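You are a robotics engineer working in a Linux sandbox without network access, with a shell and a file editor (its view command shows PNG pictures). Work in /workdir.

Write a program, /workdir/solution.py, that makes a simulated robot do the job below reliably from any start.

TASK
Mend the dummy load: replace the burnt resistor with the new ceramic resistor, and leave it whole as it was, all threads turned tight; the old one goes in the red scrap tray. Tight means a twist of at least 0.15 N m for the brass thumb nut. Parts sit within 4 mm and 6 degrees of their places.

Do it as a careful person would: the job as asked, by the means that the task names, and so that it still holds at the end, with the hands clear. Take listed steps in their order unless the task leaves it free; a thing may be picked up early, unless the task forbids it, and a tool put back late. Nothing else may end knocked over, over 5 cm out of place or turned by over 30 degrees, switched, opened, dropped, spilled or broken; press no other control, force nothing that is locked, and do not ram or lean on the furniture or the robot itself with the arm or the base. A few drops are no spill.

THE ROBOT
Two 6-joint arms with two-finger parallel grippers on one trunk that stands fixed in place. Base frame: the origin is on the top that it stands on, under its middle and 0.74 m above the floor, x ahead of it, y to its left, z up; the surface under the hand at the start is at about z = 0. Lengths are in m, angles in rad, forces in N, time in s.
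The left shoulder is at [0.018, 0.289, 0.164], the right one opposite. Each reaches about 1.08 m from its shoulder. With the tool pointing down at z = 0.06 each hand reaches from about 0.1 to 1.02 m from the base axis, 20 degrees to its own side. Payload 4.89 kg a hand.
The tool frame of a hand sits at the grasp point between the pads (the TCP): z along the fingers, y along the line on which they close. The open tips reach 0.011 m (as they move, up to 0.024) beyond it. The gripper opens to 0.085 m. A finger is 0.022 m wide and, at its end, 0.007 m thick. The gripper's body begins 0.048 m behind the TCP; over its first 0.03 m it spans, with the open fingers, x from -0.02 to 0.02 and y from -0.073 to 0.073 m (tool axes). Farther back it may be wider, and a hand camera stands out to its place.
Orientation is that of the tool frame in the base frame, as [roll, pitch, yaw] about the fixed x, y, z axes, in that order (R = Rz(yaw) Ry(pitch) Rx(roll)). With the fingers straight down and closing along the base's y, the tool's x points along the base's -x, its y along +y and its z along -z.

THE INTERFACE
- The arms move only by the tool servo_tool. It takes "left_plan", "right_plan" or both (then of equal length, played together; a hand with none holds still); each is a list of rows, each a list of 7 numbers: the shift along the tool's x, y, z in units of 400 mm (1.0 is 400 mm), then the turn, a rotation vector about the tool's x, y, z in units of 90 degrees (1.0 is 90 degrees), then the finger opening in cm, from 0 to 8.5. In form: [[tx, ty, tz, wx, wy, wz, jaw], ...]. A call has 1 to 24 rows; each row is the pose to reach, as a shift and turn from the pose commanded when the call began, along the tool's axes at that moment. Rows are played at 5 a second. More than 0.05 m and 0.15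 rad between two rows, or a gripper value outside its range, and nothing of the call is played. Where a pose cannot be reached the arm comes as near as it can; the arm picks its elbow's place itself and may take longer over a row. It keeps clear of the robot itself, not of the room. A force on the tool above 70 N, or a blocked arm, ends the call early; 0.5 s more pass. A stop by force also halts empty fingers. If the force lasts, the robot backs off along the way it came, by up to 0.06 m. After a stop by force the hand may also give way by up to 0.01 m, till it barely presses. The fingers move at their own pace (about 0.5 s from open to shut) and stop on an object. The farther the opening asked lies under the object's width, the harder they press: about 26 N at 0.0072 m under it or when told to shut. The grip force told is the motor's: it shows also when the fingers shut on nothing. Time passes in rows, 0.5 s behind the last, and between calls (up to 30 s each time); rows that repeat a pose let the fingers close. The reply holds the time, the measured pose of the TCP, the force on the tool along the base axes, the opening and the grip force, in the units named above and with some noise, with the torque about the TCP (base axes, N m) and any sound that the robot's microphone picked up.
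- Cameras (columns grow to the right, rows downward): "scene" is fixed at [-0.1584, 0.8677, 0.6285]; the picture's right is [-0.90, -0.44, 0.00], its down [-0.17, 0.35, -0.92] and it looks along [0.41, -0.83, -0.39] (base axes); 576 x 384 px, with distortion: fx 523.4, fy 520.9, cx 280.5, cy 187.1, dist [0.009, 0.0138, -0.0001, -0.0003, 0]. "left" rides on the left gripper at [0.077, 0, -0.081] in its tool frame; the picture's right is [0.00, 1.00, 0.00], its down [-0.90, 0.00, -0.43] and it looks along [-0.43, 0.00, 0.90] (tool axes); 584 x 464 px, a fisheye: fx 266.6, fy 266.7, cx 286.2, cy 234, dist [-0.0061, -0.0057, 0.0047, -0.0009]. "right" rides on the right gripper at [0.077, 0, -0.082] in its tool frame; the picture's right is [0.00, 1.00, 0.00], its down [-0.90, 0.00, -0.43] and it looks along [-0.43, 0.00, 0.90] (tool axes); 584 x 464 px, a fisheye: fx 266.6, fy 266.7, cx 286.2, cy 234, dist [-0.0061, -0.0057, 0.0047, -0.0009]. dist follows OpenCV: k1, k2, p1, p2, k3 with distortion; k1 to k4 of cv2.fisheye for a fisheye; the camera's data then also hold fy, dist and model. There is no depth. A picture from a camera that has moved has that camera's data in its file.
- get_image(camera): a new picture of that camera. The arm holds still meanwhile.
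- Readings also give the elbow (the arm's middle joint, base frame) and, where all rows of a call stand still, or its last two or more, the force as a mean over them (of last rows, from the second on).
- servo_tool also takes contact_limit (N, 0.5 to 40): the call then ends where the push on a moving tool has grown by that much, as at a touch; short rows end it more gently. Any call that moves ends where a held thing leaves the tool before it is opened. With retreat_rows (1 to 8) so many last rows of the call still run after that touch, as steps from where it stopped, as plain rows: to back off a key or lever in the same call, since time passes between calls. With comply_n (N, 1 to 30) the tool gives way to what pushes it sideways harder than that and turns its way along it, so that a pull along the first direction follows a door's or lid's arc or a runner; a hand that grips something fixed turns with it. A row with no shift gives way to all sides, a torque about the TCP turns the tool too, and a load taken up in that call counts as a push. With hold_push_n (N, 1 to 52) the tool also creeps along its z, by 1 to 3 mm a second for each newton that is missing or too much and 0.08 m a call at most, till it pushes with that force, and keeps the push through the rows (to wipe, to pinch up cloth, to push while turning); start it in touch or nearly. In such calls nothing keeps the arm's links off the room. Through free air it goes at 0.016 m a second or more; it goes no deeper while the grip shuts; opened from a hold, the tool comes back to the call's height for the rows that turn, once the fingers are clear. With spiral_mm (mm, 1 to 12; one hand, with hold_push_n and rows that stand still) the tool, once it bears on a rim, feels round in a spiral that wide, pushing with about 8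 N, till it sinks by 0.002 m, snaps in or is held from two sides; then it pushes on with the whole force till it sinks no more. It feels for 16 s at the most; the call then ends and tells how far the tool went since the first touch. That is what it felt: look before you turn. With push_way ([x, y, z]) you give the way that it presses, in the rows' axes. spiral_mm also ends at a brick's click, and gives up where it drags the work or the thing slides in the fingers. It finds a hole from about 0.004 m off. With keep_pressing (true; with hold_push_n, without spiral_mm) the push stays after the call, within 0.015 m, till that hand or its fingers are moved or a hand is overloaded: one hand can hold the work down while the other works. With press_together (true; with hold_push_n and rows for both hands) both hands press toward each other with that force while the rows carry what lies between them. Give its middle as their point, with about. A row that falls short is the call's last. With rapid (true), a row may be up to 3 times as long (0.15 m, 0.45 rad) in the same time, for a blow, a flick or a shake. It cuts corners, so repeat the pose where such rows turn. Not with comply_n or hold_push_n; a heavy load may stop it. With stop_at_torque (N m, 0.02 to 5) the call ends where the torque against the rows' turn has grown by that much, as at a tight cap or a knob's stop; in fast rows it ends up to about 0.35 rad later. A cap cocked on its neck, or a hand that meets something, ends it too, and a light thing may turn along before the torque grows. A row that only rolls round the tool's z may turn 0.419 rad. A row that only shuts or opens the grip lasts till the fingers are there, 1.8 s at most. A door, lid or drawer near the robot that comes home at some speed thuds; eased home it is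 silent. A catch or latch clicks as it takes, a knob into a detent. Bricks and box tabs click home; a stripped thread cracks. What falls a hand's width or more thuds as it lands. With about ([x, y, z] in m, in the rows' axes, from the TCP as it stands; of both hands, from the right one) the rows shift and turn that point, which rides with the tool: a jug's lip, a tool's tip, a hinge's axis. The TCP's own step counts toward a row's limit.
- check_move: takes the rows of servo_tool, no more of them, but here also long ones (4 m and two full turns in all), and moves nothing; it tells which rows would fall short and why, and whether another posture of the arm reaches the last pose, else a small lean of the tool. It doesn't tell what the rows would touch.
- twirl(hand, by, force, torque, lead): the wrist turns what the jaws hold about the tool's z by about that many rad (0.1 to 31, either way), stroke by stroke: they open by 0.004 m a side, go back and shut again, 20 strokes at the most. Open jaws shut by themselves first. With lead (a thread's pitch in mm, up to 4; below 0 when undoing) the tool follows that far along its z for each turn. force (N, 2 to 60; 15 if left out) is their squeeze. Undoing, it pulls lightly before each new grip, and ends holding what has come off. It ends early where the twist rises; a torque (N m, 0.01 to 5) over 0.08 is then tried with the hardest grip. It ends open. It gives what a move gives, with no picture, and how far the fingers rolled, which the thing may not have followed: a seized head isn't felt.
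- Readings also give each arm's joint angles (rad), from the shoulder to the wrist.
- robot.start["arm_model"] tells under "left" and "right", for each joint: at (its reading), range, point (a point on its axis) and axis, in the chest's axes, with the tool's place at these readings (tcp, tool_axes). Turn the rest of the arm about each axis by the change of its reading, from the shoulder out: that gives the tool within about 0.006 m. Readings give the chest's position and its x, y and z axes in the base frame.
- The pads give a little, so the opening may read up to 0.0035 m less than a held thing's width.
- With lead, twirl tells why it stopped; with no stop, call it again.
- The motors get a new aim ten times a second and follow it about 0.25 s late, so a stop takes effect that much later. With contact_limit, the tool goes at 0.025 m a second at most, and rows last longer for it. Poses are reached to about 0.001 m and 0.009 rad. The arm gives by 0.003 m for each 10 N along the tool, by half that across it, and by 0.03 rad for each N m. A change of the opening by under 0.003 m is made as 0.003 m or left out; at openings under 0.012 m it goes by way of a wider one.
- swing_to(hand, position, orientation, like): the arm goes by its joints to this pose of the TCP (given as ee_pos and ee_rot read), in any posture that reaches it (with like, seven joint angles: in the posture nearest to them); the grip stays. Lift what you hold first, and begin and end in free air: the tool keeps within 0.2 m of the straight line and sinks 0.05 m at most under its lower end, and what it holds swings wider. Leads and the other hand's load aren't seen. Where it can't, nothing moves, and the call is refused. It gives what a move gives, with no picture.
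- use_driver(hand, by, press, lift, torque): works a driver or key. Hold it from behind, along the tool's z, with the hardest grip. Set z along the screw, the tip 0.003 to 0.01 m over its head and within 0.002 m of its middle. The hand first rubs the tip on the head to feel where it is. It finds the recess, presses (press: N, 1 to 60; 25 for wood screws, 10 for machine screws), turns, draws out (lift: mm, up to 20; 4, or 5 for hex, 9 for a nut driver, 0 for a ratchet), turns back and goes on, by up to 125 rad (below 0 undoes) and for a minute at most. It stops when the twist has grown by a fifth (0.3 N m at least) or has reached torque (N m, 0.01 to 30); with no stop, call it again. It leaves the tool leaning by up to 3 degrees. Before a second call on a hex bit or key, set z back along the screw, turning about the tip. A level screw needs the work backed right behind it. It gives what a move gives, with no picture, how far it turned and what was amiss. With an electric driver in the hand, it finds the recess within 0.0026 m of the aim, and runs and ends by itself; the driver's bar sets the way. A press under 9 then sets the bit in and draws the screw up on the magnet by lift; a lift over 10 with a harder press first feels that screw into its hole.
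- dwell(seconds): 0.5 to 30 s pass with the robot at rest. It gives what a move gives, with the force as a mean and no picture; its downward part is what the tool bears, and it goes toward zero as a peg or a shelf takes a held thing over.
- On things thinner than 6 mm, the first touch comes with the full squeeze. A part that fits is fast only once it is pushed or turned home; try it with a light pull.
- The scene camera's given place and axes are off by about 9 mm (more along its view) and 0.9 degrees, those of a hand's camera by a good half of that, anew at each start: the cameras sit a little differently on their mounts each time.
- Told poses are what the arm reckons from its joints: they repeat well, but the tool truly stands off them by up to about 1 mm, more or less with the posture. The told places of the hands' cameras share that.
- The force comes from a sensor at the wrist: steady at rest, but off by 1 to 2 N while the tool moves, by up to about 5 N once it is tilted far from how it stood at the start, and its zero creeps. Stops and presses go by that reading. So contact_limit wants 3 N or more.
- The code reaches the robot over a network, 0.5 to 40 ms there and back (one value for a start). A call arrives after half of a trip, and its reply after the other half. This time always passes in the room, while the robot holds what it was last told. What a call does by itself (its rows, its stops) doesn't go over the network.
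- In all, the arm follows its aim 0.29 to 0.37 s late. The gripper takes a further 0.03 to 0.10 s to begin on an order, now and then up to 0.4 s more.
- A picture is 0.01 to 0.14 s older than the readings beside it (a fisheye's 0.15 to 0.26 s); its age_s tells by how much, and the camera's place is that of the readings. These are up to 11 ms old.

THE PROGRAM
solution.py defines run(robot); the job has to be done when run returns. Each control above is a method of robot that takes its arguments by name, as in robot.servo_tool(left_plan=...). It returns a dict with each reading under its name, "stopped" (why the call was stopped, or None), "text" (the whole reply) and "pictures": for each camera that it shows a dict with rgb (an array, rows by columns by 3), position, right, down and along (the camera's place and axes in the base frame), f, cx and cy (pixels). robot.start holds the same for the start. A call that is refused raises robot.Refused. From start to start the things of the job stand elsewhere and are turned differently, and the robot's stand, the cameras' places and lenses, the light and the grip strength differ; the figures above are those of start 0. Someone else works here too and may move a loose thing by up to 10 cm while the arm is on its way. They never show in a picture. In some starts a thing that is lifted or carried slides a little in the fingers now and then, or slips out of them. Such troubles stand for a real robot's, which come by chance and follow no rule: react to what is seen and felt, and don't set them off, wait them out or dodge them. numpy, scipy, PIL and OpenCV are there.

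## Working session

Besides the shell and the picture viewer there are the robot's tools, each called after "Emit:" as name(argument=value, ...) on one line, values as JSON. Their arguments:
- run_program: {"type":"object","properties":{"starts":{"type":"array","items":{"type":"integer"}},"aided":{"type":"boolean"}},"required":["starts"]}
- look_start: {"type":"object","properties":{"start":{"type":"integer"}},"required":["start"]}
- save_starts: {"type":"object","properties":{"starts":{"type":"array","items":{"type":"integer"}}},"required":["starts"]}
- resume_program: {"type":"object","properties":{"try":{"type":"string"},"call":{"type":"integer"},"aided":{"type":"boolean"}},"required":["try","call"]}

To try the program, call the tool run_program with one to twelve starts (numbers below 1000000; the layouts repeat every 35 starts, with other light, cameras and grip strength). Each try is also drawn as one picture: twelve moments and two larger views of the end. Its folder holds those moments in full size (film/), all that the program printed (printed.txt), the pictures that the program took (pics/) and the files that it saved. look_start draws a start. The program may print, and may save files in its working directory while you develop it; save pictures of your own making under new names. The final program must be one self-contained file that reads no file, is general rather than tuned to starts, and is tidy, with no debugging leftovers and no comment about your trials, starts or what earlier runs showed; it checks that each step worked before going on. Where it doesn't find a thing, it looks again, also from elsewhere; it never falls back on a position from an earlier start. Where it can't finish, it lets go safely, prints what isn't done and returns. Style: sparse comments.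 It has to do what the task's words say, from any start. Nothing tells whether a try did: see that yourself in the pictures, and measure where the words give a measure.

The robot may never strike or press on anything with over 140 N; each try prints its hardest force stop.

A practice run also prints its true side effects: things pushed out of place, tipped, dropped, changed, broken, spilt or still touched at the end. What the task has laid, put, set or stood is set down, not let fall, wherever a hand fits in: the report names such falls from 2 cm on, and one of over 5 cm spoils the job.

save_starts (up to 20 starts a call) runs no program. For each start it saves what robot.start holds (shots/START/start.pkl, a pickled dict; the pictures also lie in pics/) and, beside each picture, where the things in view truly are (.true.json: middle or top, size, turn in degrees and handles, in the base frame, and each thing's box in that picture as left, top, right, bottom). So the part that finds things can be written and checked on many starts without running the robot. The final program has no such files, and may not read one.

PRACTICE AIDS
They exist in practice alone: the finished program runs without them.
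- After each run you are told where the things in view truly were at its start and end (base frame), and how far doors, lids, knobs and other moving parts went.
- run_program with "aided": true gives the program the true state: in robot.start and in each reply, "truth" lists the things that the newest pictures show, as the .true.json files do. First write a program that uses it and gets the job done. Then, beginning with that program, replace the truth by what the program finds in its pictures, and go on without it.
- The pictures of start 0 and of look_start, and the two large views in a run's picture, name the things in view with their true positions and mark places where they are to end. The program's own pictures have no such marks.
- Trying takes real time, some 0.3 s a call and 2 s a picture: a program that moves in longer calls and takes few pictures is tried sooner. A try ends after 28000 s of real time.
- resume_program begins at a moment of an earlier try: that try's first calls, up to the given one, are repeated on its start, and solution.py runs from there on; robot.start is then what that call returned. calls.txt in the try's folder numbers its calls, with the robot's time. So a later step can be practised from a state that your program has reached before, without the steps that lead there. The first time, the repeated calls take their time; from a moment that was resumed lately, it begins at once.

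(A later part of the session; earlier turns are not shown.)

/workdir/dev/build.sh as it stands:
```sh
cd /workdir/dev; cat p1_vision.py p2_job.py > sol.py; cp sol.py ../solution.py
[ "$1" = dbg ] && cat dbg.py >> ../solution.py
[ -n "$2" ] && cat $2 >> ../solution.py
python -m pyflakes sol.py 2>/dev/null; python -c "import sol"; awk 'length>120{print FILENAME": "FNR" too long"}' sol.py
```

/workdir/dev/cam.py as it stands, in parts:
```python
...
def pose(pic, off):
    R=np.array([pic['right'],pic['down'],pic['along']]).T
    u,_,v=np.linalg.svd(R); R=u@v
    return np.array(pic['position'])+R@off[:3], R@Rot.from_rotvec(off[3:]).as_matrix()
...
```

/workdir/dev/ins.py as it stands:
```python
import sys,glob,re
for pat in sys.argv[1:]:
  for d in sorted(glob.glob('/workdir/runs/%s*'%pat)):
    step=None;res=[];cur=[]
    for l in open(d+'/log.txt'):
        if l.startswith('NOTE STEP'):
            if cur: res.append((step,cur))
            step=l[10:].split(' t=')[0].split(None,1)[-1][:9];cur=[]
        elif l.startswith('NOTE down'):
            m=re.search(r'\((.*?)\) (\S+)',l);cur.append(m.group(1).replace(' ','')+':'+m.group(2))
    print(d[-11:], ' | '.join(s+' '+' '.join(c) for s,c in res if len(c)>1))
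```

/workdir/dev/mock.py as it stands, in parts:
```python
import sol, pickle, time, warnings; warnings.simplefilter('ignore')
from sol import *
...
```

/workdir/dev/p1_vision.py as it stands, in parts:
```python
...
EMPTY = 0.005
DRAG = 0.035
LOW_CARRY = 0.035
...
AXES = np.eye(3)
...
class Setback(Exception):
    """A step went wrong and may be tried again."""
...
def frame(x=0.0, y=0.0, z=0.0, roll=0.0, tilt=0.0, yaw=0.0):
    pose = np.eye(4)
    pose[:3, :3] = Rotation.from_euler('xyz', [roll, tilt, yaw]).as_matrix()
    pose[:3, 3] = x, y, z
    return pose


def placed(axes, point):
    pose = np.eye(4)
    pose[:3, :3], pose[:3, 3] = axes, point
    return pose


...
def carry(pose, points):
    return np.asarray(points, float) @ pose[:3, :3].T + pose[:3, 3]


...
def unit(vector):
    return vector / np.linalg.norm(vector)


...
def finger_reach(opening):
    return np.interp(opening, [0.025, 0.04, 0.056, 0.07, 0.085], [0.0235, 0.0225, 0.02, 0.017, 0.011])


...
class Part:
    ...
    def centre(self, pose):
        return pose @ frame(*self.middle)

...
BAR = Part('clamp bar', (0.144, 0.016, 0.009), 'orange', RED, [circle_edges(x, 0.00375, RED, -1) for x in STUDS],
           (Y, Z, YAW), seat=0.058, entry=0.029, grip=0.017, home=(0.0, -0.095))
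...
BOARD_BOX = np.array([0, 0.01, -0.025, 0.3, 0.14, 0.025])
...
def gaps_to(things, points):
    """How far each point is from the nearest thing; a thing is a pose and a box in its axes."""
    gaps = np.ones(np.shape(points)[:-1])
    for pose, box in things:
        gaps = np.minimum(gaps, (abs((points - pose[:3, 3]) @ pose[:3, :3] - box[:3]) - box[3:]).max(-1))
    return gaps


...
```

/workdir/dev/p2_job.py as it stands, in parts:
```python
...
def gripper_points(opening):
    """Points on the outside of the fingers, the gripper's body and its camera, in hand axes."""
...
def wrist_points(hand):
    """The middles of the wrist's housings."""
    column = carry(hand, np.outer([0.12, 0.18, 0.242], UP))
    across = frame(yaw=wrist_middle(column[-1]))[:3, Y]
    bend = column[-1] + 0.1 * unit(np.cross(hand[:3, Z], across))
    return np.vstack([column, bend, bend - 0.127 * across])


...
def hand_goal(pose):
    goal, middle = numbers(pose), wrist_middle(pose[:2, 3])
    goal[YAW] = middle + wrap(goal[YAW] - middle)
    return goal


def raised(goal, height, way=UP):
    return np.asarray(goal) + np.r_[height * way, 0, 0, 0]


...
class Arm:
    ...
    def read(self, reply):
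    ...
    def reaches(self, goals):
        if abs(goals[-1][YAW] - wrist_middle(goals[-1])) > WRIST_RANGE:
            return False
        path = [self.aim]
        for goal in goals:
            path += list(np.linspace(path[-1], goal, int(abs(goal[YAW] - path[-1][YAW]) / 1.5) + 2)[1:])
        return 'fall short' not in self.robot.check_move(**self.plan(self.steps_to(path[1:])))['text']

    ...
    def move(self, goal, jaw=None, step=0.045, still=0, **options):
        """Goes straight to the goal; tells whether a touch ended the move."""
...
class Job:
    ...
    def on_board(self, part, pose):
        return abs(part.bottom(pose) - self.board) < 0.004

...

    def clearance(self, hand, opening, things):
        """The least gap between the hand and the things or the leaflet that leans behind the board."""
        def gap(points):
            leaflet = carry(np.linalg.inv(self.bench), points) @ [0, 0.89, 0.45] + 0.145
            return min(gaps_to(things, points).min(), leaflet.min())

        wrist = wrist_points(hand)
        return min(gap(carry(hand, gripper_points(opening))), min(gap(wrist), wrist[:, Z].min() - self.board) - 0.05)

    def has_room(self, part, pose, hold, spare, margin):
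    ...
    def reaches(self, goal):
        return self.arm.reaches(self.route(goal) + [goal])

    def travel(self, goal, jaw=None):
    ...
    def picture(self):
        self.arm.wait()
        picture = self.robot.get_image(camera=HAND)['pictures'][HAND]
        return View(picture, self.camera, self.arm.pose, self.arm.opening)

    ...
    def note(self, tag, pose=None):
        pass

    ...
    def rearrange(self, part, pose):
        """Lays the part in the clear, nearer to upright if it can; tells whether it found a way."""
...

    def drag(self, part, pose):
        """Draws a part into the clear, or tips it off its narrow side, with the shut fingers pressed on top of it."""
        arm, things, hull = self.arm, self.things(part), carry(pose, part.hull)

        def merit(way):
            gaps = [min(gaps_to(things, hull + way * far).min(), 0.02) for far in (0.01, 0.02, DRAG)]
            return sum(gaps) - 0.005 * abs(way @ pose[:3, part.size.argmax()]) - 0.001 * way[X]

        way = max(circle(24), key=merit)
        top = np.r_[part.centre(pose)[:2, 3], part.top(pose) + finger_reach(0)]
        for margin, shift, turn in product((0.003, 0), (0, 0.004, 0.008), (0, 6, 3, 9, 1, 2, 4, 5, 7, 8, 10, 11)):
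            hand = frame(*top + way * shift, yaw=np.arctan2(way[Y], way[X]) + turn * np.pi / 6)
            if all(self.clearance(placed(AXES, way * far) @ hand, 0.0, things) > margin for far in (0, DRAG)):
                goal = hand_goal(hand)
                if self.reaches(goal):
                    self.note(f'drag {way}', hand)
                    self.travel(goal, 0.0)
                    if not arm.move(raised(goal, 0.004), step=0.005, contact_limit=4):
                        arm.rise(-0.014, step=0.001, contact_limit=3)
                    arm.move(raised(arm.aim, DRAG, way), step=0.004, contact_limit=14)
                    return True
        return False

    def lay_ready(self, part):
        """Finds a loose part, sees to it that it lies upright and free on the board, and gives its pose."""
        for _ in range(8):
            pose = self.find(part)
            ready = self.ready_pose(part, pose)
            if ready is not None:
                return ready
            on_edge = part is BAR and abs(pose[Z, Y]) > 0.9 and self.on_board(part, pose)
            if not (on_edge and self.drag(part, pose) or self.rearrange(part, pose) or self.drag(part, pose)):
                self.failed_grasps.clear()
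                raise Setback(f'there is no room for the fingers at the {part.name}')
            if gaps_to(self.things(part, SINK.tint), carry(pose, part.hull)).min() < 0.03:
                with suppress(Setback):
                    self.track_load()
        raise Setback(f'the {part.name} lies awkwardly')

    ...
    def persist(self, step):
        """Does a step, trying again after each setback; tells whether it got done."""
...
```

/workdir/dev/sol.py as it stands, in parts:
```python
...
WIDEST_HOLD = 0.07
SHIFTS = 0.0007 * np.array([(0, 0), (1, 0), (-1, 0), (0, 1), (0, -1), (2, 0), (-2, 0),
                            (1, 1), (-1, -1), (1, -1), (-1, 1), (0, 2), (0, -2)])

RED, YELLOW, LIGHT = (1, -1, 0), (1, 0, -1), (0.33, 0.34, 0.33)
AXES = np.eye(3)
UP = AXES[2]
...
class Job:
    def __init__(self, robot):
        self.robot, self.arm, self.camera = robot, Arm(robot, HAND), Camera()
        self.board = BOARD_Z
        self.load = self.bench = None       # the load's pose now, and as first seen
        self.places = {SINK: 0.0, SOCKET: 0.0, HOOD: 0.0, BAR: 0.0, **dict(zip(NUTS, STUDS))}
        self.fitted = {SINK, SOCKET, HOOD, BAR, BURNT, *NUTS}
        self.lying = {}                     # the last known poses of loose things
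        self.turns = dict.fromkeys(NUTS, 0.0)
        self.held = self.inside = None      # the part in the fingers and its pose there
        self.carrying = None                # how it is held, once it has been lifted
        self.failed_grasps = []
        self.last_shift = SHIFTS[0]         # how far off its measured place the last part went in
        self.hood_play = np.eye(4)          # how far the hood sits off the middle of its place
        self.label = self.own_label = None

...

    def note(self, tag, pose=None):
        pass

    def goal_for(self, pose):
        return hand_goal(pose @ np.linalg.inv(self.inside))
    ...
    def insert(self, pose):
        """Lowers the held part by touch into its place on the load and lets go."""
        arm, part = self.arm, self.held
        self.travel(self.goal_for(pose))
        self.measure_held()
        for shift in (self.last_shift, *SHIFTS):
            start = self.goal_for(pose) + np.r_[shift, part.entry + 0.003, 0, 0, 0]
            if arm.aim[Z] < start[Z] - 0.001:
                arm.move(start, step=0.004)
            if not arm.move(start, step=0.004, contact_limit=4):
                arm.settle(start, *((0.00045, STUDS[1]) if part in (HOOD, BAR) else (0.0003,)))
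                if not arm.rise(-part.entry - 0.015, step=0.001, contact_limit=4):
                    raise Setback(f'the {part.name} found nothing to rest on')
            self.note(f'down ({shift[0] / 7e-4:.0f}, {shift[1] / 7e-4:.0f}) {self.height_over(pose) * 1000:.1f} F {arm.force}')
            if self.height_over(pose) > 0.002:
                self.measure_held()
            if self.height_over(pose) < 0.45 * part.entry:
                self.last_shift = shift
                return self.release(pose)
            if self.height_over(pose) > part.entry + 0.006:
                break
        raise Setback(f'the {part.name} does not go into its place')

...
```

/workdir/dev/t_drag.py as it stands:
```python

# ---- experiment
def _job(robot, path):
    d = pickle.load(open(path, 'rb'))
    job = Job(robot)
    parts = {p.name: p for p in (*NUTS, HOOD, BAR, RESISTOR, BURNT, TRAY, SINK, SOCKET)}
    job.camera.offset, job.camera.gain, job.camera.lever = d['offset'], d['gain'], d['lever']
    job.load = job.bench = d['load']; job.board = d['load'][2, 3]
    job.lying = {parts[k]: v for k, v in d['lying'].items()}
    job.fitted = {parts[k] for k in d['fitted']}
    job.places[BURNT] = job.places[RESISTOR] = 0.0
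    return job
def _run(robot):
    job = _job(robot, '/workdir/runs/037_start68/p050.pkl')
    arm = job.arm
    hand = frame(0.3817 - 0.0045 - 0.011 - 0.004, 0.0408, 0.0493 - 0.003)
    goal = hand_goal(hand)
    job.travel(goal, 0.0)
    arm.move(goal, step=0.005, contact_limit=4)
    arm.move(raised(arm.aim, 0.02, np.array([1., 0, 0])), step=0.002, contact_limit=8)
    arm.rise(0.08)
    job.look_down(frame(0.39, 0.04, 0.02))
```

```bash
cd /workdir; grep -n "def gaps_to" -A8 dev/p1_vision.py; python - <<'EOF'
s=open('dev/p2_job.py').read()
i=s.index("    def drag(self, part, pose):"); j=s.index("    def lay_ready(")
s=s[:i]+'''    def shove(self, part, pose, axes=(X, Y, Z)):
        """Pushes a part into the clear with the shut fingers, so high up that it tips off a narrow side."""
        arm, things, hull = self.arm, self.things(part), carry(pose, part.hull)
        lines = [line for line in (self.load if part.round else pose)[:3, axes].T if abs(line[Z]) < 0.7]
        ways = [sense * unit(line * [1, 1, 0]) for line in lines for sense in (1, -1)]
        top = np.r_[part.centre(pose)[:2, 3], part.top(pose) + finger_reach(0) - 0.003]

        def room(way):
            points = hull + way * SHOVE
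            to_edge = BOARD_BOX[3:5] - abs(carry(np.linalg.inv(self.bench), points) - BOARD_BOX[:3])[:, :2]
            return min(self.gap(points, things), to_edge.min() if self.on_board(part, pose) else 1)

        ways = [way for way in sorted(ways, key=room, reverse=True) if room(way) > min(room(0), 0.004) - 0.003]
        for way, turn in product(ways, (0, 2, 1, 3)):
            behind = top + way * (((hull - top) @ way).min() - 0.015)
            hand = frame(*behind, yaw=np.arctan2(way[Y], way[X]) + turn * np.pi / 2)
            goal = hand_goal(hand)
            if all(self.clearance(placed(AXES, way * far) @ hand, 0.0, things) > 0.002 for far in (0, SHOVE)):
                if self.reaches(goal):
                    self.note(f'shove {way}', hand)
                    self.travel(goal, 0.0)
                    if arm.move(goal, step=0.005, contact_limit=4):
                        raise Setback(f'the fingers met something at the {part.name}')
                    arm.move(raised(goal, SHOVE, way), step=0.002, contact_limit=8)
                    return True
        return False

'''+s[j:]
s=s.replace('''            on_edge = part is BAR and abs(pose[Z, Y]) > 0.9 and self.on_board(part, pose)
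            if not (on_edge and self.drag(part, pose) or self.rearrange(part, pose) or self.drag(part, pose)):
''','''            tipped = part is BAR and abs(pose[Z, Y]) > 0.9 and self.shove(part, pose, [Z])
            if not (tipped or self.rearrange(part, pose) or self.shove(part, pose)):
''')
s=s.replace('''    def clearance(self, hand, opening, things):
        """The least gap between the hand and the things or the leaflet that leans behind the board."""
        def gap(points):
            leaflet = carry(np.linalg.inv(self.bench), points) @ [0, 0.89, 0.45] + 0.145
            return min(gaps_to(things, points).min(), leaflet.min())

        wrist = wrist_points(hand)
        return min(gap(carry(hand, gripper_points(opening))), min(gap(wrist), wrist[:, Z].min() - self.board) - 0.05)
''','''    def gap(self, points, things):
        """The least gap between the points and the things or the leaflet that leans behind the board."""
        leaflet = carry(np.linalg.inv(self.bench), points) @ [0, 0.89, 0.45] + 0.145
        return min(gaps_to(things, points).min(), leaflet.min())

    def clearance(self, hand, opening, things):
        wrist = wrist_points(hand)
        round_wrist = min(self.gap(wrist, things), wrist[:, Z].min() - self.board) - 0.05
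        return min(self.gap(carry(hand, gripper_points(opening)), things), round_wrist)
''')
open('dev/p2_job.py','w').write(s)
s=open('dev/p1_vision.py').read()
s=s.replace("DRAG = 0.035","SHOVE = 0.03")
open('dev/p1_vision.py','w').write(s)
s=open('dev/t_drag.py').read()
i=s.index("    hand = frame(0.3817")
s=s[:i]+'''    job.label = None
    job.persist(partial(job.lay_ready, BAR))
    job.picture()
'''
open('dev/t_drag.py','w').write(s)
EOF
grep -n "DRAG\|drag" dev/p1_vision.py dev/p2_job.py; sh dev/build.sh dbg t_drag.py
```

```text
494:def gaps_to(things, points):
495-    """How far each point is from the nearest thing; a thing is a pose and a box in its axes."""
496-    gaps = np.ones(np.shape(points)[:-1])
497-    for pose, box in things:
498-        gaps = np.minimum(gaps, (abs((points - pose[:3, 3]) @ pose[:3, :3] - box[:3]) - box[3:]).max(-1))
499-    return gaps
500-
501-
502-def locate(views, part, guess, board, rivals):
sol.py: 1137 too long
```

Emit:
resume_program(try="037_start68", call=357, aided=true)

```text
start 68: the program ran to its end; ended at 561 s after 48 calls; force stops 0; side effects: none; picture: runs/040_start68/film.png
truly, at the start (base frame, m): ceramic resistor middle [0.365, 0.152, 0.019], turned 41.0 degrees; grey vented hood middle [0.28, 0.08, 0.057], turned -90.0 degrees; brass thumb nut middle [0.28, 0.144, 0.079], turned -90.0 degrees; brass thumb nut middle [0.28, 0.016, 0.079], turned -90.0 degrees; red scrap tray top [0.205, -0.135, 0.014], turned -90.0 degrees; dummy load leaflet middle [0.541, 0.036, 0.133], turned -88.0 degrees; duster middle [0.252, 0.551, 0.018], its own corners [[0.182, 0.526, 0.001], [0.13, 0.578, 0.007], [0.4, 0.556, 0.001], [0.278, 0.436, 0.001]], 28% lying open; finned heat sink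 middle [0.28, 0.071, 0.049], turned -90.0 degrees
truly, at the end (base frame, m): ceramic resistor middle [0.28, 0.118, 0.051], turned -90.0 degrees; ceramic resistor middle [0.28, 0.08, 0.051], turned -90.0 degrees; ceramic resistor middle [0.28, 0.042, 0.051], turned -90.0 degrees; orange clamp bar middle [0.369, 0.04, 0.015], turned -89.0 degrees; grey vented hood middle [0.279, 0.264, 0.025], turned -150.0 degrees; brass thumb nut middle [0.176, 0.144, 0.017], turned -91.0 degrees; brass thumb nut middle [0.177, 0.017, 0.017], turned -89.0 degrees; burnt resistor middle [0.206, -0.135, 0.023], turned -180.0 degrees; red scrap tray top [0.205, -0.135, 0.014], turned -90.0 degrees; finned heat sink middle [0.279, 0.071, 0.049], turned -90.0 degrees; green job board middle [0.27, 0.08, 0.012], turned -90.0 degrees; dummy load leaflet middle [0.541, 0.036, 0.133], turned -88.0 degrees; red scrap tray middle [0.205, -0.135, 0.022], turned -90.0 degrees
```

```bash
cd /workdir; grep -E "^(NOTE|EXC|END|Trace)" runs/040_start68/log.txt | cut -c1-200 | head -30;  grep -A4 "NOTE shove" runs/040_start68/log.txt | cut -c1-200
```

```text
NOTE STEP lay_ready clamp bar t=0 call=0 pic=0 
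NOTE located clamp bar 0.79 t=521 call=20 pic=5 [386.1  41.   16.8 -90.    0.  -89.2]
NOTE posture t=521 call=20 pic=5 [386.1  41.   17.8 -90.    0.  -89.2]
NOTE shove [-1.   -0.01 -0.  ] t=521 call=21 pic=5 [401.1  41.2  46.3   0.    0.    0.8]
NOTE located clamp bar 0.72 t=558 call=45 pic=10 [368.7  40.7   9.4 180.    0.  -89.1]
NOTE posture t=558 call=45 pic=10 [368.7  40.   18.8   0.    0.   90.9]
END 560.8 48 cpu 11.185425401
NOTE shove [-1.   -0.01 -0.  ] t=521 call=21 pic=5 [401.1  41.2  46.3   0.    0.    0.8]
  . 22 t=526 servo_tool 12  [401.3  41.3 134.3] [3.136, 0.002, -3.128] F [0.5, 0.0, -0.1] M [0.0, 0.09, 0.01] op 0.0 27.9 j7 0.682 
  . 23 t=530 servo_tool 18 {'contact_limit': 4} [400.7  41.2  46.3] [3.138, 0.002, -3.126] F [-0.3, -0.3, 0.2] M [0.04, -0.02, 0.02] op 0.0 27.0 j7 0.682 
  . 24 t=534 servo_tool 15 {'contact_limit': 8} [370.9  40.8  46.2] [3.138, 0.004, -3.126] F [0.8, 0.0, -0.3] M [0.01, 0.12, 0.01] op 0.0 27.2 j7 0.717 
  . 26 t=535 servo_tool 4  [370.4  40.4 134.5] [3.136, 0.004, -3.126] F [0.2, -0.1, 0.4] M [0.03, 0.04, 0.01] op 0.0 26.9 j7 0.717 
```

```bash
cd /workdir; grep -n "def calibrate" -A32 dev/p1_vision.py; grep -n "^class Camera" -A62 dev/p1_vision.py; grep -E "fit|NOTE (held|down|seated|STEP)" runs/037_start65/log.txt | cut -c1-190 | head -24
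```

```text
443:def calibrate(views, hood):
444-    """Finds the camera's offset and the hood's pose together: first by the nuts, then by the slots."""
445-    camera, sightings = views[0].camera, []
446-    for view in views:
447-        nuts = [pose for pose, _ in candidates(view, NUT, hood[2, 3] + 0.011, None)]
448-        for x in STUDS:
449-            stud = hood @ frame(x, 0, 0.011)
450-            near = [nut for nut in nuts if apart(nut, stud) < 0.03]
451-            rim = carry(stud, circle(8) * 0.018)
452-            if near and view.sees(rim).all():
453-                sightings.append((view, np.array([x, 0, 0.011]), view.project(near[0][:3, 3])))
454-    if len(sightings) < 6:
455-        return hood, 0.0
456-    offset = camera.offset
457-
458-    def misses(values):
459-        camera.offset = offset @ frame(*values[3:])
460-        pose = hood @ frame(values[0], values[1], yaw=values[2])
461-        return np.concatenate([view.project(carry(pose, point)) - pixel for view, point, pixel in sightings])
462-
463-    values = least_squares(misses, np.zeros(6), loss='soft_l1', x_scale='jac').x
464-    camera.offset = offset @ frame(*values[3:])
465-    hood = hood @ frame(values[0], values[1], yaw=values[2])
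466-    return fit(views, SLOTS, hood, (X, Y, Z, YAW), (4, 3, 3, 2, 1.5, 1.5), calibrate=True)
467-
468-
469-def imprint(view, pose, margin=(0, 0)):
470-    """The print on a resistor's top face, with the shading taken out."""
471-    xs, ys = (np.arange(-half, half + 1) * 0.0004 for half in np.add((9, 37), margin))
472-    patch = np.log(view.sample(view.rgb.mean(2), carry(pose, lattice(xs, ys, 0.0))) + 5)
473-    return patch - cv2.GaussianBlur(patch, (0, 0), 4)
474-
475-
261:class Camera:
262-    """What is learnt about the hand camera: its offset on the mount and its colour balance."""
263-
264-    def __init__(self):
265-        self.lever = None       # from the grasp point to the camera, in the camera's axes
266-        self.offset = np.eye(4)
267-        self.gain = np.ones(3, np.float32)
268-
269-    def balance(self, view):
270-        """Takes the board, the least red of the large things in view, as the standard of colour and light."""
271-        rgb = (view.smooth / self.gain).reshape(-1, 3) + 0.1
272-        rgb = rgb[rgb[:, 1] > 0.3 * np.percentile(rgb[:, 1], 80)]
273-        tints = np.log(rgb[:, ::2] / rgb[:, 1:2])
274-        board = tints[:, 0] < np.percentile(tints[:, 0], 5) + 0.12
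275-        red, blue = np.exp(BOARD_TINT - np.median(tints[board], 0))
276-        self.gain = np.array([red, 1, blue], np.float32) * 100 / np.median(rgb[board, 1])
277-
278-
279-class View:
280-    """One fisheye picture with the hand's pose and opening."""
281-
282-    def __init__(self, picture, camera, hand, opening):
283-        self.picture, self.camera, self.hand, self.opening = picture, camera, hand, opening
284-        self.rgb = picture['rgb'].astype(np.float32) * camera.gain
285-        self.smooth = cv2.GaussianBlur(self.rgb, (0, 0), 0.9)
286-        left, _, right = np.linalg.svd(np.array([picture[k] for k in ('right', 'down', 'along')]).T)
287-        axes, self.mount = left @ right, np.eye(4)
288-        if camera.lever is None:
289-            camera.lever = (picture['position'] - hand[:3, 3]) @ axes
290-        self.mount[:3, :3], self.mount[:3, 3] = axes, hand[:3, 3] + axes @ camera.lever
291-
292-    @property
293-    def eye(self):
294-        return (self.mount @ self.camera.offset)[:3, 3]
295-
296-    def project(self, points):
297-        pose, lens = self.mount @ self.camera.offset, self.picture
298-        local = (points - pose[:3, 3]) @ pose[:3, :3]
299-        radius = np.hypot(local[..., 0], local[..., 1]) + 1e-12
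300-        angle = np.arctan2(radius, local[..., 2])
301-        scale = angle * np.polyval(np.r_[np.asarray(lens['dist'])[::-1], 1], angle ** 2) / radius
302-        return local[..., :2] * scale[..., None] * [lens['f'], lens['fy']] + [lens['cx'], lens['cy']]
303-
304-    def sees(self, points):
305-        pixel, lens = self.project(points), self.picture
306-        inside = (pixel > 4).all(-1) & (pixel < np.array(self.rgb.shape[1::-1]) - 5).all(-1)
307-        inside &= np.linalg.norm(pixel - [lens['cx'], lens['cy']], axis=-1) < 1.05 * lens['f']
308-        half, tip = self.opening / 2 - 0.001, finger_reach(self.opening) + 0.002
309-        fingers = [(0, side * (half + 0.05), 0.05 - tip, 0.013, 0.05, 0.05) for side in (-1, 1)]
310-        to_hand = np.linalg.inv(self.hand)
311-        hidden = crosses(carry(to_hand, self.eye), carry(to_hand, points).reshape(-1, 3),
312-                         fingers + [(0, 0, 0.08, 0.025, 0.1, 0.035)])
313-        return inside & ~hidden.reshape(inside.shape)
314-
315-    def sample(self, image, points):
316-        pixel = self.project(points).astype(np.float32)
317-        return cv2.remap(image, pixel[..., 0], pixel[..., 1], cv2.INTER_LINEAR)
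318-
319-    def tint(self, name):
320-        """How well each pixel fits a colour, from 0 to 1."""
321-        rgb = self.smooth + 2
322-        red, blue, light = np.log(rgb[..., 0] / rgb[..., 1]), np.log(rgb[..., 2] / rgb[..., 1]), rgb[..., 1]
323-        shade, glare = ramp(light, 55, 40), ramp(light / self.camera.gain[1], 180, 255)
NOTE STEP make_room t=0 call=0 pic=0 
NOTE STEP find_load t=7 call=4 pic=0 
  fit 240 [379.9 -19.7  72.    0.    0.   89.2] -> [379.8 -19.4  72.3   0.    0.   90.3] 1.0 ('off', array([  5.3,   1. , -13. ,   0.5,   0.8,  -0.9]))
NOTE STEP take_nut_off right thumb nut t=37 call=31 pic=7 
  fit 66 [379.7 -84.4  86.3   0.    0.    0. ] -> [379.7 -83.4  86.3   0.    0.    0. ] 1.0 
NOTE STEP take_nut_off left thumb nut t=144 call=85 pic=9 
  fit 66 [379.2  44.6  86.3   0.    0.    0. ] -> [379.6  44.4  86.3   0.    0.    0. ] 1.0 
NOTE STEP take_off hood t=253 call=141 pic=11 
  fit 766 [379.8 -19.4  72.3   0.    0.   90.3] -> [379.6 -19.7  72.3   0.    0.   90.3] 0.6 
  fit 766 [379.8 -27.4  72.3   0.    0.   90.3] -> [379.6 -27.6  72.3   0.    0.   90.2] 0.49 
  fit 766 [379.7 -11.4  72.3   0.    0.   90.3] -> [379.6 -11.6  72.3   0.    0.   90.3] 0.47 
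  fit 766 [379.6 -19.7  72.3   0.    0.   90.3] -> [379.6 -19.7  72.3   0.    0.   90.3] 0.6 
NOTE STEP take_off clamp bar t=285 call=162 pic=13 
  fit 192 [379.6 -19.7  10.3   0.    0.   90.3] -> [379.5 -19.3  10.3   0.    0.   90.3] 0.94 
  fit 370 [379.5 -19.3  68.3   0.    0.   90.3] -> [379.5 -19.3  68.3   0.    0.   90.3] 0.79 
NOTE STEP find_burnt t=316 call=184 pic=15 
  fit 192 [379.5 -19.3  10.3   0.    0.   90.3] -> [379.6 -19.7  10.3   0.    0.   90.3] 0.96 
NOTE STEP scrap_burnt t=321 call=189 pic=16 
  fit 356 [ 305.9 -234.9   34.3    0.     0.     0.2] -> [ 305.8 -235.1   34.3    0.     0.     0.4] 1.0 
  fit 192 [379.6 -19.7  10.3   0.    0.   90.3] -> [379.6 -19.8  10.3   0.    0.   90.4] 0.95 
  fit 356 [ 306.  -235.    34.3    0.     0.     0.3] -> [ 306.1 -235.1   34.3    0.     0.     0.3] 1.0 
NOTE STEP put_on new resistor t=380 call=250 pic=28 
  fit 192 [379.6 -19.8  10.3   0.    0.   90.4] -> [379.4 -19.5  10.3   0.    0.   90.3] 0.99 
  fit 132 [ 459.3  -22.2   27.3    0.     0.  -175.4] -> [ 459.5  -22.2   27.3    0.     0.  -175.6] 1.0 
```

```bash
cd /workdir; grep -E "NOTE (held|down|seated|STEP put|STEP start)" runs/037_start65/log.txt | sed 's/ call=[0-9]* pic=[0-9]*//; s/  */ /g' | cut -c1-110 | head -70; python dev/ins.py 03 2>&1 | tail -30 | cut -c1-200
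```

```text
NOTE STEP put_on new resistor t=380 
NOTE held 0.75 t=427 [ -0.1 -0. -11.8 -0. 0. -0. ]
NOTE down (0, 0) 3.9 F [-0.2 -0.3 0.6] t=430 
NOTE held 0.72 t=431 [ -0.1 0. -11.8 -0. 0. -0. ]
NOTE down (0, 0) 3.8 F [ 0.5 -0.2 0.2] t=437 
NOTE held 0.72 t=438 [ -0.1 -0. -11.8 -0. 0. -0. ]
NOTE down (1, 0) 4.1 F [1.3 0.7 0.1] t=446 
NOTE held 0.70 t=447 [ -0.1 0. -11.8 -0. 0. -0. ]
NOTE down (-1, 0) 4.2 F [ 0.5 -0.4 1.3] t=451 
NOTE held 0.72 t=452 [ -0.1 0. -11.8 0. 0. -0. ]
NOTE down (0, 1) 4.7 F [1.1 0.9 0.2] t=457 
NOTE held 0.73 t=458 [ -0.1 0. -11.8 -0. 0. -0. ]
NOTE down (0, -1) 3.7 F [ 1.2 0.4 -0.2] t=466 
NOTE held 0.73 t=467 [ -0.1 -0. -11.8 0. 0. 0. ]
NOTE down (2, 0) 4.5 F [0.4 0.7 0.6] t=471 
NOTE held 0.73 t=472 [ -0.1 0. -11.8 0. 0. 0. ]
NOTE down (-2, 0) 3.5 F [0.8 0.7 1.1] t=476 
NOTE held 0.70 t=477 [ -0.1 0. -11.8 0. 0. 0. ]
NOTE down (1, 1) 4.8 F [0.9 1.1 0.9] t=483 
NOTE held 0.73 t=484 [ -0.1 -0. -11.8 0. 0. 0. ]
NOTE down (-1, -1) -0.3 F [ 0.5 0.9 -0.4] t=491 
NOTE seated 0.89 t=496 
NOTE STEP put_on clamp bar t=496 
NOTE held 0.69 t=530 [ 0.1 0.7 -14.3 -0. 0. 0.4]
NOTE held 0.63 t=535 [ 0.1 0.8 -14. 0. 0. 0.6]
NOTE down (-1, -1) 29.8 F [1.2 0.3 0. ] t=543 
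NOTE held 0.65 t=544 [ 0.1 0.7 -14.5 0. 0. 0.6]
NOTE down (0, 0) 29.7 F [ 0.7 -0.7 0.8] t=551 
NOTE held 0.64 t=552 [ 0.1 0.7 -14.6 0. 0. 0.7]
NOTE down (1, 0) 29.7 F [0.5 0.5 0.3] t=564 
NOTE held 0.68 t=566 [ 0.1 0.6 -15.2 0. 0. 0.6]
NOTE down (-1, 0) 28.6 F [1.4 0.2 0.5] t=569 
NOTE held 0.70 t=570 [ 0.1 0.7 -13.9 0. 0. 0.7]
NOTE down (0, 1) 30.9 F [1.6 1. 0.4] t=574 
NOTE held 0.68 t=575 [ 0.1 0.8 -12.1 0. 0. 0.6]
NOTE down (0, -1) 4.5 F [0.7 1.2 0.5] t=586 
NOTE held 0.71 t=586 [ 0.1 1.2 -6.6 0. 0. 0.7]
NOTE seated 0.80 t=591 [ 0.3 -0.2 0. 0. 0. -0.2]
NOTE STEP put_on hood t=591 
NOTE held 0.77 t=620 [-0.8 0.4 0.2 0. 0. -0.2]
NOTE held 0.78 t=625 [-0.7 0.5 0.1 0. 0. -0.2]
NOTE down (0, -1) -0.2 F [1.8 0.7 1.1] t=634 
NOTE seated 0.61 t=639 [-0.7 -0.4 -0.2 -0.4 0.7 0.1]
NOTE STEP start_nut right thumb nut t=639 
NOTE held 0.80 t=670 [ -0.1 0.4 -11.3 -0. 0. -0. ]
NOTE down (0, -1) 7.5 F [1. 1. 0.8] t=675 
NOTE held 0.76 t=676 [ -0.1 0.4 -11.2 -0. 0. 0. ]
NOTE down (0, 0) 7.9 F [ 0.2 -0.4 0.3] t=685 
NOTE held 0.68 t=686 [ -0.1 0.6 -11.3 0. 0. -0. ]
NOTE down (1, 0) 8.1 F [0.8 1. 0.7] t=695 
NOTE held 0.80 t=696 [ -0.1 0.4 -11.2 0. 0. 0. ]
NOTE down (-1, 0) -0.9 F [ 1.3 0.7 -3.2] t=703 
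NOTE STEP start_nut left thumb nut t=708 
NOTE held 0.74 t=739 [ -0.1 0.5 -12.3 -0. 0. 0. ]
NOTE down (-1, 0) 0.3 F [ 2.5 -0.7 0.6] t=746 
031_start55 right thu 0,0:9.1 0,0:8.6 1,0:9.7 -1,0:-0.1
031_start56 left thum 0,0:8.0 0,0:-0.4
031_start57 clamp bar 0,0:26.5 0,0:-0.8
031_start58 right thu 0,0:9.3 0,0:3.2
6_start1004 
6_start1016 
6_start1021 
6_start1022 
6_start1025 
6_start1026 
6_start1042 
6_start1043 
6_start1071 right thu 0,0:8.1 0,0:7.9 1,0:8.5 -1,0:-0.5 | left thum -1,0:7.9 0,0:0.1
6_start1075 
6_start1079 right thu 0,0:8.9 0,0:8.0 1,0:8.8 -1,0:0.3
036_start50 
7_start1042 
037_start59 right thu 0,0:8.3 0,0:-0.5
037_start60 
037_start61 
037_start62 right thu 0,0:7.9 0,0:-0.2
037_start63 
037_start64 
037_start65 new resis 0,0:3.9 0,0:3.8 1,0:4.1 -1,0:4.2 0,1:4.7 0,-1:3.7 2,0:4.5 -2,0:3.5 1,1:4.8 -1,-1:-0.3 | clamp bar -1,-1:29.8 0,0:29.7 1,0:29.7 -1,0:28.6 0,1:30.9 0,-1:4.5 | right thu 0,-1:7.5 0,
037_start66 
037_start67 right thu 0,0:8.4 0,0:8.1 1,0:8.7 -1,0:-0.1
037_start68 right thu 0,0:8.4 0,0:0.2 | left thum 0,0:8.3 0,0:0.0
037_start69 
038_start68 
039_start68 
```

```bash
cd /workdir; cat dev/ins.py; python dev/ins.py 03 2>&1 | awk 'NF>1' | cut -c1-260
```

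```text
import sys,glob,re
for pat in sys.argv[1:]:
  for d in sorted(glob.glob('/workdir/runs/%s*'%pat)):
    step=None;res=[];cur=[]
    for l in open(d+'/log.txt'):
        if l.startswith('NOTE STEP'):
            if cur: res.append((step,cur))
            step=l[10:].split(' t=')[0].split(None,1)[-1][:9];cur=[]
        elif l.startswith('NOTE down'):
            m=re.search(r'\((.*?)\) (\S+)',l);cur.append(m.group(1).replace(' ','')+':'+m.group(2))
    print(d[-11:], ' | '.join(s+' '+' '.join(c) for s,c in res if len(c)>1))
030_start37 right thu 0,0:8.6 0,0:8.5 1,0:9.2 -1,0:-0.4 | left thum 0,0:8.6 0,0:7.6 1,0:8.7 -1,0:0.0
030_start39 right thu 0,0:8.1 0,0:8.3 1,0:0.1 | left thum 0,0:9.1 0,0:8.4 1,0:0.5
030_start42 new resis 0,0:3.6 0,0:3.6 1,0:4.0 -1,0:0.0 | right thu 0,0:8.3 0,0:8.8 1,0:9.0 -1,0:0.1 | left thum 0,0:8.3 0,0:0.2
030_start46 right thu 0,0:8.4 0,0:0.2
031_start49 right thu 0,0:9.1 0,0:8.5 1,0:0.3
031_start51 clamp bar 0,0:23.5 0,0:24.5 1,0:23.9 -1,0:-2.9
031_start52 clamp bar 0,0:26.0 0,0:25.2 1,0:26.0 -1,0:-0.8
031_start54 new resis 0,0:3.8 0,0:-0.1
031_start55 right thu 0,0:9.1 0,0:8.6 1,0:9.7 -1,0:-0.1
031_start56 left thum 0,0:8.0 0,0:-0.4
031_start57 clamp bar 0,0:26.5 0,0:-0.8
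031_start58 right thu 0,0:9.3 0,0:3.2
6_start1071 right thu 0,0:8.1 0,0:7.9 1,0:8.5 -1,0:-0.5 | left thum -1,0:7.9 0,0:0.1
6_start1079 right thu 0,0:8.9 0,0:8.0 1,0:8.8 -1,0:0.3
037_start59 right thu 0,0:8.3 0,0:-0.5
037_start62 right thu 0,0:7.9 0,0:-0.2
037_start65 new resis 0,0:3.9 0,0:3.8 1,0:4.1 -1,0:4.2 0,1:4.7 0,-1:3.7 2,0:4.5 -2,0:3.5 1,1:4.8 -1,-1:-0.3 | clamp bar -1,-1:29.8 0,0:29.7 1,0:29.7 -1,0:28.6 0,1:30.9 0,-1:4.5 | right thu 0,-1:7.5 0,0:7.9 1,0:8.1 -1,0:-0.9
037_start67 right thu 0,0:8.4 0,0:8.1 1,0:8.7 -1,0:-0.1
037_start68 right thu 0,0:8.4 0,0:0.2 | left thum 0,0:8.3 0,0:0.0
```

```bash
cd /workdir; python - <<'EOF'
s=open('dev/p2_job.py').read()
s=s.replace('''            tipped = part is BAR and abs(pose[Z, Y]) > 0.9 and self.shove(part, pose, [Z])
            if not (tipped or self.rearrange(part, pose) or self.shove(part, pose)):
''','''            on_edge = part is BAR and abs(pose[Z, Y]) > 0.9 and self.on_board(part, pose)
            if not (on_edge and self.shove(part, pose, [Z]) or self.rearrange(part, pose) or self.shove(part, pose)):
''')
s=s.replace('''        self.last_shift = SHIFTS[0]         # how far''','''        self.last_shift = np.zeros(2)       # how far''')
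s=s.replace('''        for shift in (self.last_shift, *SHIFTS):
''','''        nearest = sorted(SHIFTS, key=lambda shift: np.linalg.norm((shift - 0.4 * self.last_shift) * (0.9, 1)))
        for shift in (self.last_shift, *nearest):
''')
open('dev/p2_job.py','w').write(s)
s=open('dev/p1_vision.py').read()
old=s[s.index("SHIFTS = "):s.index("\nRED, YELLOW")]
s=s.replace(old,"SHIFTS = 0.0007 * np.array([step for step in product(range(-2, 3), repeat=2) if np.hypot(*step) < 2.5])\n")
open('dev/p1_vision.py','w').write(s)
EOF
cat > dev/build.sh <<'EOF'
cd /workdir/dev; cat p1_vision.py p2_job.py > sol.py
if [ "$1" = dbg ]; then cat sol.py dbg.py $2 > ../solution.py
else python - <<'PY'
import re
s = open('sol.py').read()
s = s.replace("    def note(self, tag, pose=None):\n        pass\n\n", "")
s = re.sub(r"^ *self\.note\(.*\n", "", s, flags=re.M)
open('../solution.py', 'w').write(s)
PY
awk 'length>120{print FILENAME": "FNR" too long"}' ../solution.py; grep -n "note" ../solution.py
fi
python -m pyflakes sol.py 2>/dev/null; python -c "import sol"
EOF
sh dev/build.sh; cat dev/mock.py; sed -n 322,442p dev/p1_vision.py
```

```text
import sol, pickle, time, warnings; warnings.simplefilter('ignore')
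from sol import *
np.set_printoptions(linewidth=200,suppress=True,precision=2)
def mm(p): n=numbers(p); return np.r_[n[:3]*1000,np.degrees(n[3:])].round(1)
PARTS={p.name:p for p in (*NUTS,HOOD,BAR,RESISTOR,BURNT,TRAY,SINK,SOCKET)}
class R: start=pickle.load(open('/workdir/shots/0/start.pkl','rb'))
def P(path):
    d=pickle.load(open('/workdir/runs/'+path+'.pkl','rb')); cam=Camera(); cam.offset=d['offset']; cam.gain=d['gain']; cam.lever=d.get('lever')
    H=np.eye(4); H[:3,:3]=d['R']*FLIP; H[:3,3]=d['p']
    v=View(d['pic'],cam,H,d['opening']); v.truth=d['truth']; v.d=d; return v
def J(path):
    v=P(path); d=v.d; j=Job(R); j.camera=v.camera; j.load=j.bench=d['load']; j.board=j.load[2,3]
    j.fitted={PARTS[n] for n in d['fitted']}; j.lying={PARTS[n]:p for n,p in d['lying'].items()}
    j.reaches=lambda g: True; j.surveys=lambda: iter([v]); j.view=v
    return j
from PIL import Image
def sheet(ims,cols,f='/tmp/a.png'):
    while len(ims)%cols: ims.append(ims[0]*0)
    Image.fromarray(np.vstack([np.hstack(ims[i:i+cols]) for i in range(0,len(ims),cols)])).save(f)
def overlay(v,part,poses,half,size=240,mask=True):
    c=part.centre(poses[0])[:3,3]; px=v.project(c); z=size/(2*half/np.linalg.norm(v.eye-c)*266)
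    M=np.array([[z,0,size/2-z*px[0]],[0,z,size/2-z*px[1]]]); rgb=np.clip(v.rgb*1.1,0,255)
    if mask: rgb[...,2]=np.maximum(rgb[...,2],255*v.tint(part.tint))
    im=cv2.warpAffine(rgb.astype(np.uint8),M,(size,size),flags=cv2.INTER_LINEAR)
    for pose,col in zip(poses,((255,255,0),(255,0,0),(0,255,0))):
        cp=part.centre(pose); eye=carry(np.linalg.inv(cp),v.eye); e=part.shape
        f=np.einsum('nkj,nj->nk',e[:,3:5],eye-e[:,0])>0
        for a in v.project(carry(cp,e[f[:,0]!=f[:,1],0])): cv2.circle(im,tuple(np.round((M@np.r_[a,1])*16).astype(int)),24,col,-1,cv2.LINE_AA,4)
    return im
        shade, glare = ramp(light, 55, 40), ramp(light / self.camera.gain[1], 180, 255)
        return {
            'board': lambda: ramp(red, -0.23, -0.31) * ramp(blue, 0.02, -0.04) * ramp(light, 15, 25),
            'green': lambda: ramp(red, -0.1, -0.18) * ramp(light, 12, 22),
            'brass': lambda: (ramp(red, 0.48, 0.38) * ramp(blue - 0.38 * glare, -0.36, -0.56)
                              * ramp(red + 0.25 * ramp(blue, -0.5, -0.75) + 0.2 * glare, -0.08, 0.02)),
            'orange': lambda: ramp(red, 0.25, 0.4) * ramp(red + 2 * blue, 0.4, 0.2),
            'red': lambda: ramp(red, 0.4, 0.6) * ramp(red + 2 * blue, 0.2, 0.4),
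            'pale': lambda: ramp(abs(red), 0.17, 0.11) * ramp(abs(blue), 0.25, 0.15) * ramp(light, 36, 54),
            'white': lambda: self.tint('pale') * np.maximum(ramp(blue, 0.04, 0.01), ramp(light, 65, 80)),
            'brown': lambda: (ramp(red - blue, -0.02, 0.06) * ramp(red + 0.12 * shade, -0.12, -0.02)
                              * ramp(red, 0.4, 0.3) * ramp(blue + 0.25 * shade, -0.36, -0.26) * ramp(light, 100, 80)),
            'solid': lambda: 1 - self.tint('green'),
        }[name]().astype(np.float32)

    def cover(self, things):
        """Marks the pixels that the things take up."""
        mask = np.zeros(self.rgb.shape[:2], np.uint8)
        for pose, box in things:
            pixels = self.project(carry(pose, box_edges(box, RED, 0.004)[:, 0])).round().astype(np.int32)
            cv2.fillConvexPoly(mask, cv2.convexHull(pixels), 1)
        return cv2.dilate(mask, np.ones((3, 3)))

    def find_edges(self, edges, pose, reach, blinds=()):
        """Looks across each visible edge for the steepest step in its colour, within reach pixels."""
        eye = carry(np.linalg.inv(pose), self.eye)
        facing = np.einsum('nkj,nj->nk', edges[:, 3:5], eye - edges[:, 0]) > 0
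        edges = edges[facing[:, 0] != facing[:, 1]]
        edges = edges[self.sees(carry(pose, edges[:, 0])) & ~crosses(eye, edges[:, 0], blinds)]
        if len(edges) == 0:
            return np.zeros((0, 3)), np.zeros((0, 2)), np.zeros((0, 2)), np.zeros(0, bool)
        pixel, ahead, out = (self.project(carry(pose, edges[:, 0] + 1e-4 * way))
                             for way in (0, edges[:, 1], edges[:, 2]))
        along = (ahead - pixel) / (np.linalg.norm(ahead - pixel, axis=1, keepdims=True) + 1e-12)
        normal = along[:, ::-1] * [1, -1]
        normal *= np.sign(((out - pixel) * normal).sum(1, keepdims=True))
        steps = np.arange(-reach - 1.5, reach + 1.6, 0.5)
        profile = 0
        for aside in (-1, 0, 1):
            spots = ((pixel + aside * along)[:, None] + steps[:, None] * normal[:, None]).astype(np.float32)
            colours = cv2.remap(self.rgb, spots[..., 0], spots[..., 1], cv2.INTER_CUBIC)
            profile = profile + np.einsum('nsc,nc->ns', colours, edges[:, 5]) / 3
        drop = profile[:, :-4] + profile[:, 1:-3] - profile[:, 3:-1] - profile[:, 4:]
        best, rows = drop[:, 1:-1].argmax(1) + 1, np.arange(len(edges))
        before, peak, after = (drop[rows, best + k] for k in (-1, 0, 1))
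        shift = steps[best + 2] + 0.25 * np.clip((before - after) / (before - 2 * peak + after - 1e-6), -2, 2)
        return edges[:, 0], pixel + shift[:, None] * normal, normal, peak > 12


def fit(views, edges, pose, free=FLAT, reaches=(5, 3, 2, 1.5), blinds=(), calibrate=False):
    """Moves the pose along its free axes till the edges lie on the pictures; gives it and the share that does."""
    camera, free, share = views[0].camera, list(free), 0.0
    for reach in reaches:
        found = [view.find_edges(edges, pose, reach, blinds) for view in views]
        if sum(strong.sum() for *_, strong in found) < 12:
            return pose, 0.0
        offset = camera.offset

        def moved(values):
            change = np.zeros(6)
            change[free] = values[1:len(free) + 1]
            if calibrate:
                camera.offset = offset @ frame(*values[-6:])
            return pose @ frame(*change)

        def misses(values):
            trial = moved(values)
            gaps = [((view.project(carry(trial, points)) - pixel) * normal).sum(1)[strong]
                    for view, (points, pixel, normal, strong) in zip(views, found)]
            return np.r_[np.concatenate(gaps) + 1000 * values[0], 2000 * values[0], 20 * values[1:]]

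        result = least_squares(misses, np.zeros(1 + len(free) + 6 * calibrate), loss='cauchy',
                               f_scale=reach / 4, x_scale='jac', max_nfev=15)
        pose = moved(result.x)
        share = (abs(result.fun[:-len(result.x)]) < 0.9).sum() / sum(len(points) for points, *_ in found)
    return pose, share


def mean_over(image, mask):
    return cv2.filter2D(image, -1, (mask / mask.sum()).astype(np.float32))


def candidates(view, part, z, ground='green', cell=0.002):
    """Poses at height z where the part's colour fills its outline, with the ground around it; best first."""
    size = part.size
    xs, ys = (np.arange(-reach, reach, cell) + middle for reach, middle in zip((0.3, 0.46), view.eye))
    points = lattice(xs, ys, z)
    seen = view.sees(points)
    own = view.sample(view.tint(part.tint), points) * seen
    around = view.sample(view.tint(ground), points) * seen if ground else 1 - own
    span = int((np.hypot(*size[:2]) / 2 + 0.016) / cell)
    grid = lattice(*[np.arange(-span, span + 1) * cell] * 2, 0.0)
    best, turn = np.full(own.shape, -1.0), np.zeros(own.shape)
    for yaw in [0.0] if part.round else np.linspace(0, np.pi, 36, endpoint=False):
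        local = abs(carry(frame(yaw=-yaw), grid)[..., :2])
        beyond = local - size[:2] / 2
        gap = np.linalg.norm(local, axis=-1) - size[0] / 2 if part.round else beyond.max(-1)
        ring, ends = (gap > 0.003) & (gap < 0.012), beyond[..., 0] > beyond[..., 1]
        score = mean_over(own, ramp(gap, 0, -cell)) * np.minimum(mean_over(around, ring & ends),
                                                                 mean_over(around, ring & ~ends))
        turn[score > best] = yaw
        best = np.maximum(best, score)
    found = []
    while len(found) < 5 and best.max() > 0.3:
        i, j = np.unravel_index(best.argmax(), best.shape)
        found.append((frame(xs[i], ys[j], z, yaw=turn[i, j]), best[i, j]))
        best[np.hypot(*(points[..., :2] - points[i, j, :2]).transpose(2, 0, 1)) < max(size[:2]) * 0.8] = 0
    return found


def hoods_with_nuts(view, board):
    """The poses of what looks like the hood with a nut at each end."""
    nuts = [pose for pose, score in candidates(view, NUT, board + NUT.seat, None) if score > 0.45]
    for (hood, _), (first, second) in product(candidates(view, HOOD, board + HOOD.seat, None), combinations(nuts, 2)):
        x, y, _ = (second - first)[:3, 3]
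        pose = frame(*(first + second)[:2, 3] / 2, hood[Z, 3], yaw=np.arctan2(y, x))
        if abs(np.hypot(x, y) - np.ptp(STUDS)) < 0.01 and apart(pose, hood) < 0.04:
            yield pose


def calibrate(views, hood):
```

```bash
cd /workdir; sed -n 474,556p dev/p1_vision.py
```

```text
def likeness(view, pose, sample, margin):
    return cv2.matchTemplate(imprint(view, pose, margin), sample, cv2.TM_CCOEFF_NORMED).max()


def outline_contrast(views, masks, part, axes, middles, depth):
    """For many poses at once: how well the part's outline has its colour just inside and none just outside."""
    rows, total = part.shape, 0
    for view, mask in zip(views, masks):
        eyes = np.einsum('nji,nj->ni', axes, view.eye - middles)
        facing = np.einsum('mkj,nj->nmk', rows[:, 3:5], eyes) > np.einsum('mkj,mj->mk', rows[:, 3:5], rows[:, 0])
        length = np.sqrt(1.001 - (eyes @ rows[:, 1].T) ** 2 / (eyes ** 2).sum(1)[:, None])
        weight = length * (facing[..., 0] != facing[..., 1])
        inner, outer = (view.sample(side, (rows[:, 0] + way * rows[:, 2]) @ axes.transpose(0, 2, 1) + middles[:, None])
                        for side, way in zip(mask, (-depth, depth)))
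        total = total + (inner * (1.5 - outer) * weight).sum(1) / (weight.sum(1) + 1e-6) - 0.5
    return total / len(views)


def gaps_to(things, points):
    """How far each point is from the nearest thing; a thing is a pose and a box in its axes."""
    gaps = np.ones(np.shape(points)[:-1])
    for pose, box in things:
        gaps = np.minimum(gaps, (abs((points - pose[:3, 3]) @ pose[:3, :3] - box[:3]) - box[3:]).max(-1))
    return gaps


def locate(views, part, guess, board, rivals):
    """Searches round the guess for the part in any posture, favouring flat ones; gives its pose and a score."""
    rng, count = np.random.default_rng(0), 800
    masks = [cv2.morphologyEx(view.tint(part.tint), cv2.MORPH_CLOSE, np.ones((5, 5)))
             * (1 - np.multiply.outer(np.float32([0.5, 1]), view.cover(rivals))) for view in views]
    cells = np.vstack([lattice(*(np.arange(-0.04, 0.04, 0.002) + middle for middle in guess[:2, 3]), board + z)
                       for z in np.arange(-0.006, 0.09, 0.002)])
    filled = np.mean([view.sample(cv2.GaussianBlur(mask[0], (0, 0), 300 * part.size.min()), cells)
                      for view, mask in zip(views, masks)], 0).astype(float)
    chance = (filled ** 8 * (gaps_to(rivals, cells) > 0) + 1e-12).ravel()
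    middles = cells.reshape(-1, 3)[rng.choice(len(chance), count, p=chance / chance.sum())]
    flat = np.ones(count, bool)
    axes = (Rotation.from_rotvec(np.outer(rng.uniform(0, 7, count), UP))
            * Rotation.create_group('O')[rng.integers(0, 24, count)]).as_matrix()
    levers = np.hypot(np.roll(part.size, 1), np.roll(part.size, 2)) / 2

    def merit(axes, middles):
        gap = middles[:, Z] + (axes[:, Z] @ part.shape[:, 0].T).min(1) - board
        unlikely = 0.05 * ramp(abs(gap), 0.003, 0.008) + ramp(gap, -0.012, -0.03) + (gaps_to(rivals, middles) < 0)
        return outline_contrast(views, soft, part, axes, middles, depth) - unlikely

    depths = np.geomspace(part.size.min() / 3, 0.001, 5)
    for count, depth, rounds in zip((100, 60, 30, 12, 4), depths, (25, 35, 50, 60, 75)):
        soft = [[cv2.GaussianBlur(side, (0, 0), 700 * depth) for side in mask] for mask in masks]
        scores = merit(axes, middles)
        order = np.argsort(-scores)
        kept = order[flat[order]][:count]
        order = np.r_[kept, order[:count]]
        axes, middles, scores, flat = axes[order], middles[order], scores[order], np.arange(len(order)) < len(kept)
        for _ in range(rounds):
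            shape = (len(order), 6)
            change = rng.normal(size=shape) * (rng.random(shape) < 0.5) * rng.uniform(0, 1.5 * depth, (len(order), 1))
            turn = change[:, 3:] / levers * np.where(flat[:, None], axes[:, Z].round(), 1)
            trial = axes @ Rotation.from_rotvec(turn).as_matrix(), middles + change[:, :3] * [1, 1, 2]
            merits = merit(*trial)
            better = merits > scores
            axes[better], middles[better], scores[better] = trial[0][better], trial[1][better], merits[better]
    best = (scores + 0.15 * flat).argmax()
    return placed(axes[best], middles[best]) @ frame(*-part.middle), scores[best]


def evidence(views, part, pose, board, label):
    """How much speaks for the part's top face being where this pose has it; 0.6 where nothing can be told."""
    if part not in (HOOD, RESISTOR, *NUTS):
        return pose[Z, Z]
    if part.round and abs(pose[Z, Z]) < 0.75:
        collar = carry(pose, circle(8) * 0.0035 - UP * (NUT_HEAD + 0.003))[None]
        return np.mean([view.sample(view.tint(part.tint), collar) for view in views])
    if pose[Z, Z] < 0.75:
        return 0.6
    if part is RESISTOR:
        return max(likeness(view, pose, label, (6, 8)) for view in views)
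    if part is HOOD:
        return float(any(fit(views, SLOTS, pose @ frame(x), range(6))[1] > 0.6 for x in (0, -0.004)))
    rim = fit(views, NUT_RIM, pose, (X, Y, Z))[0]
    return float(abs(rim[Z, 3] - board - NUT_HEAD) > 0.002)
```

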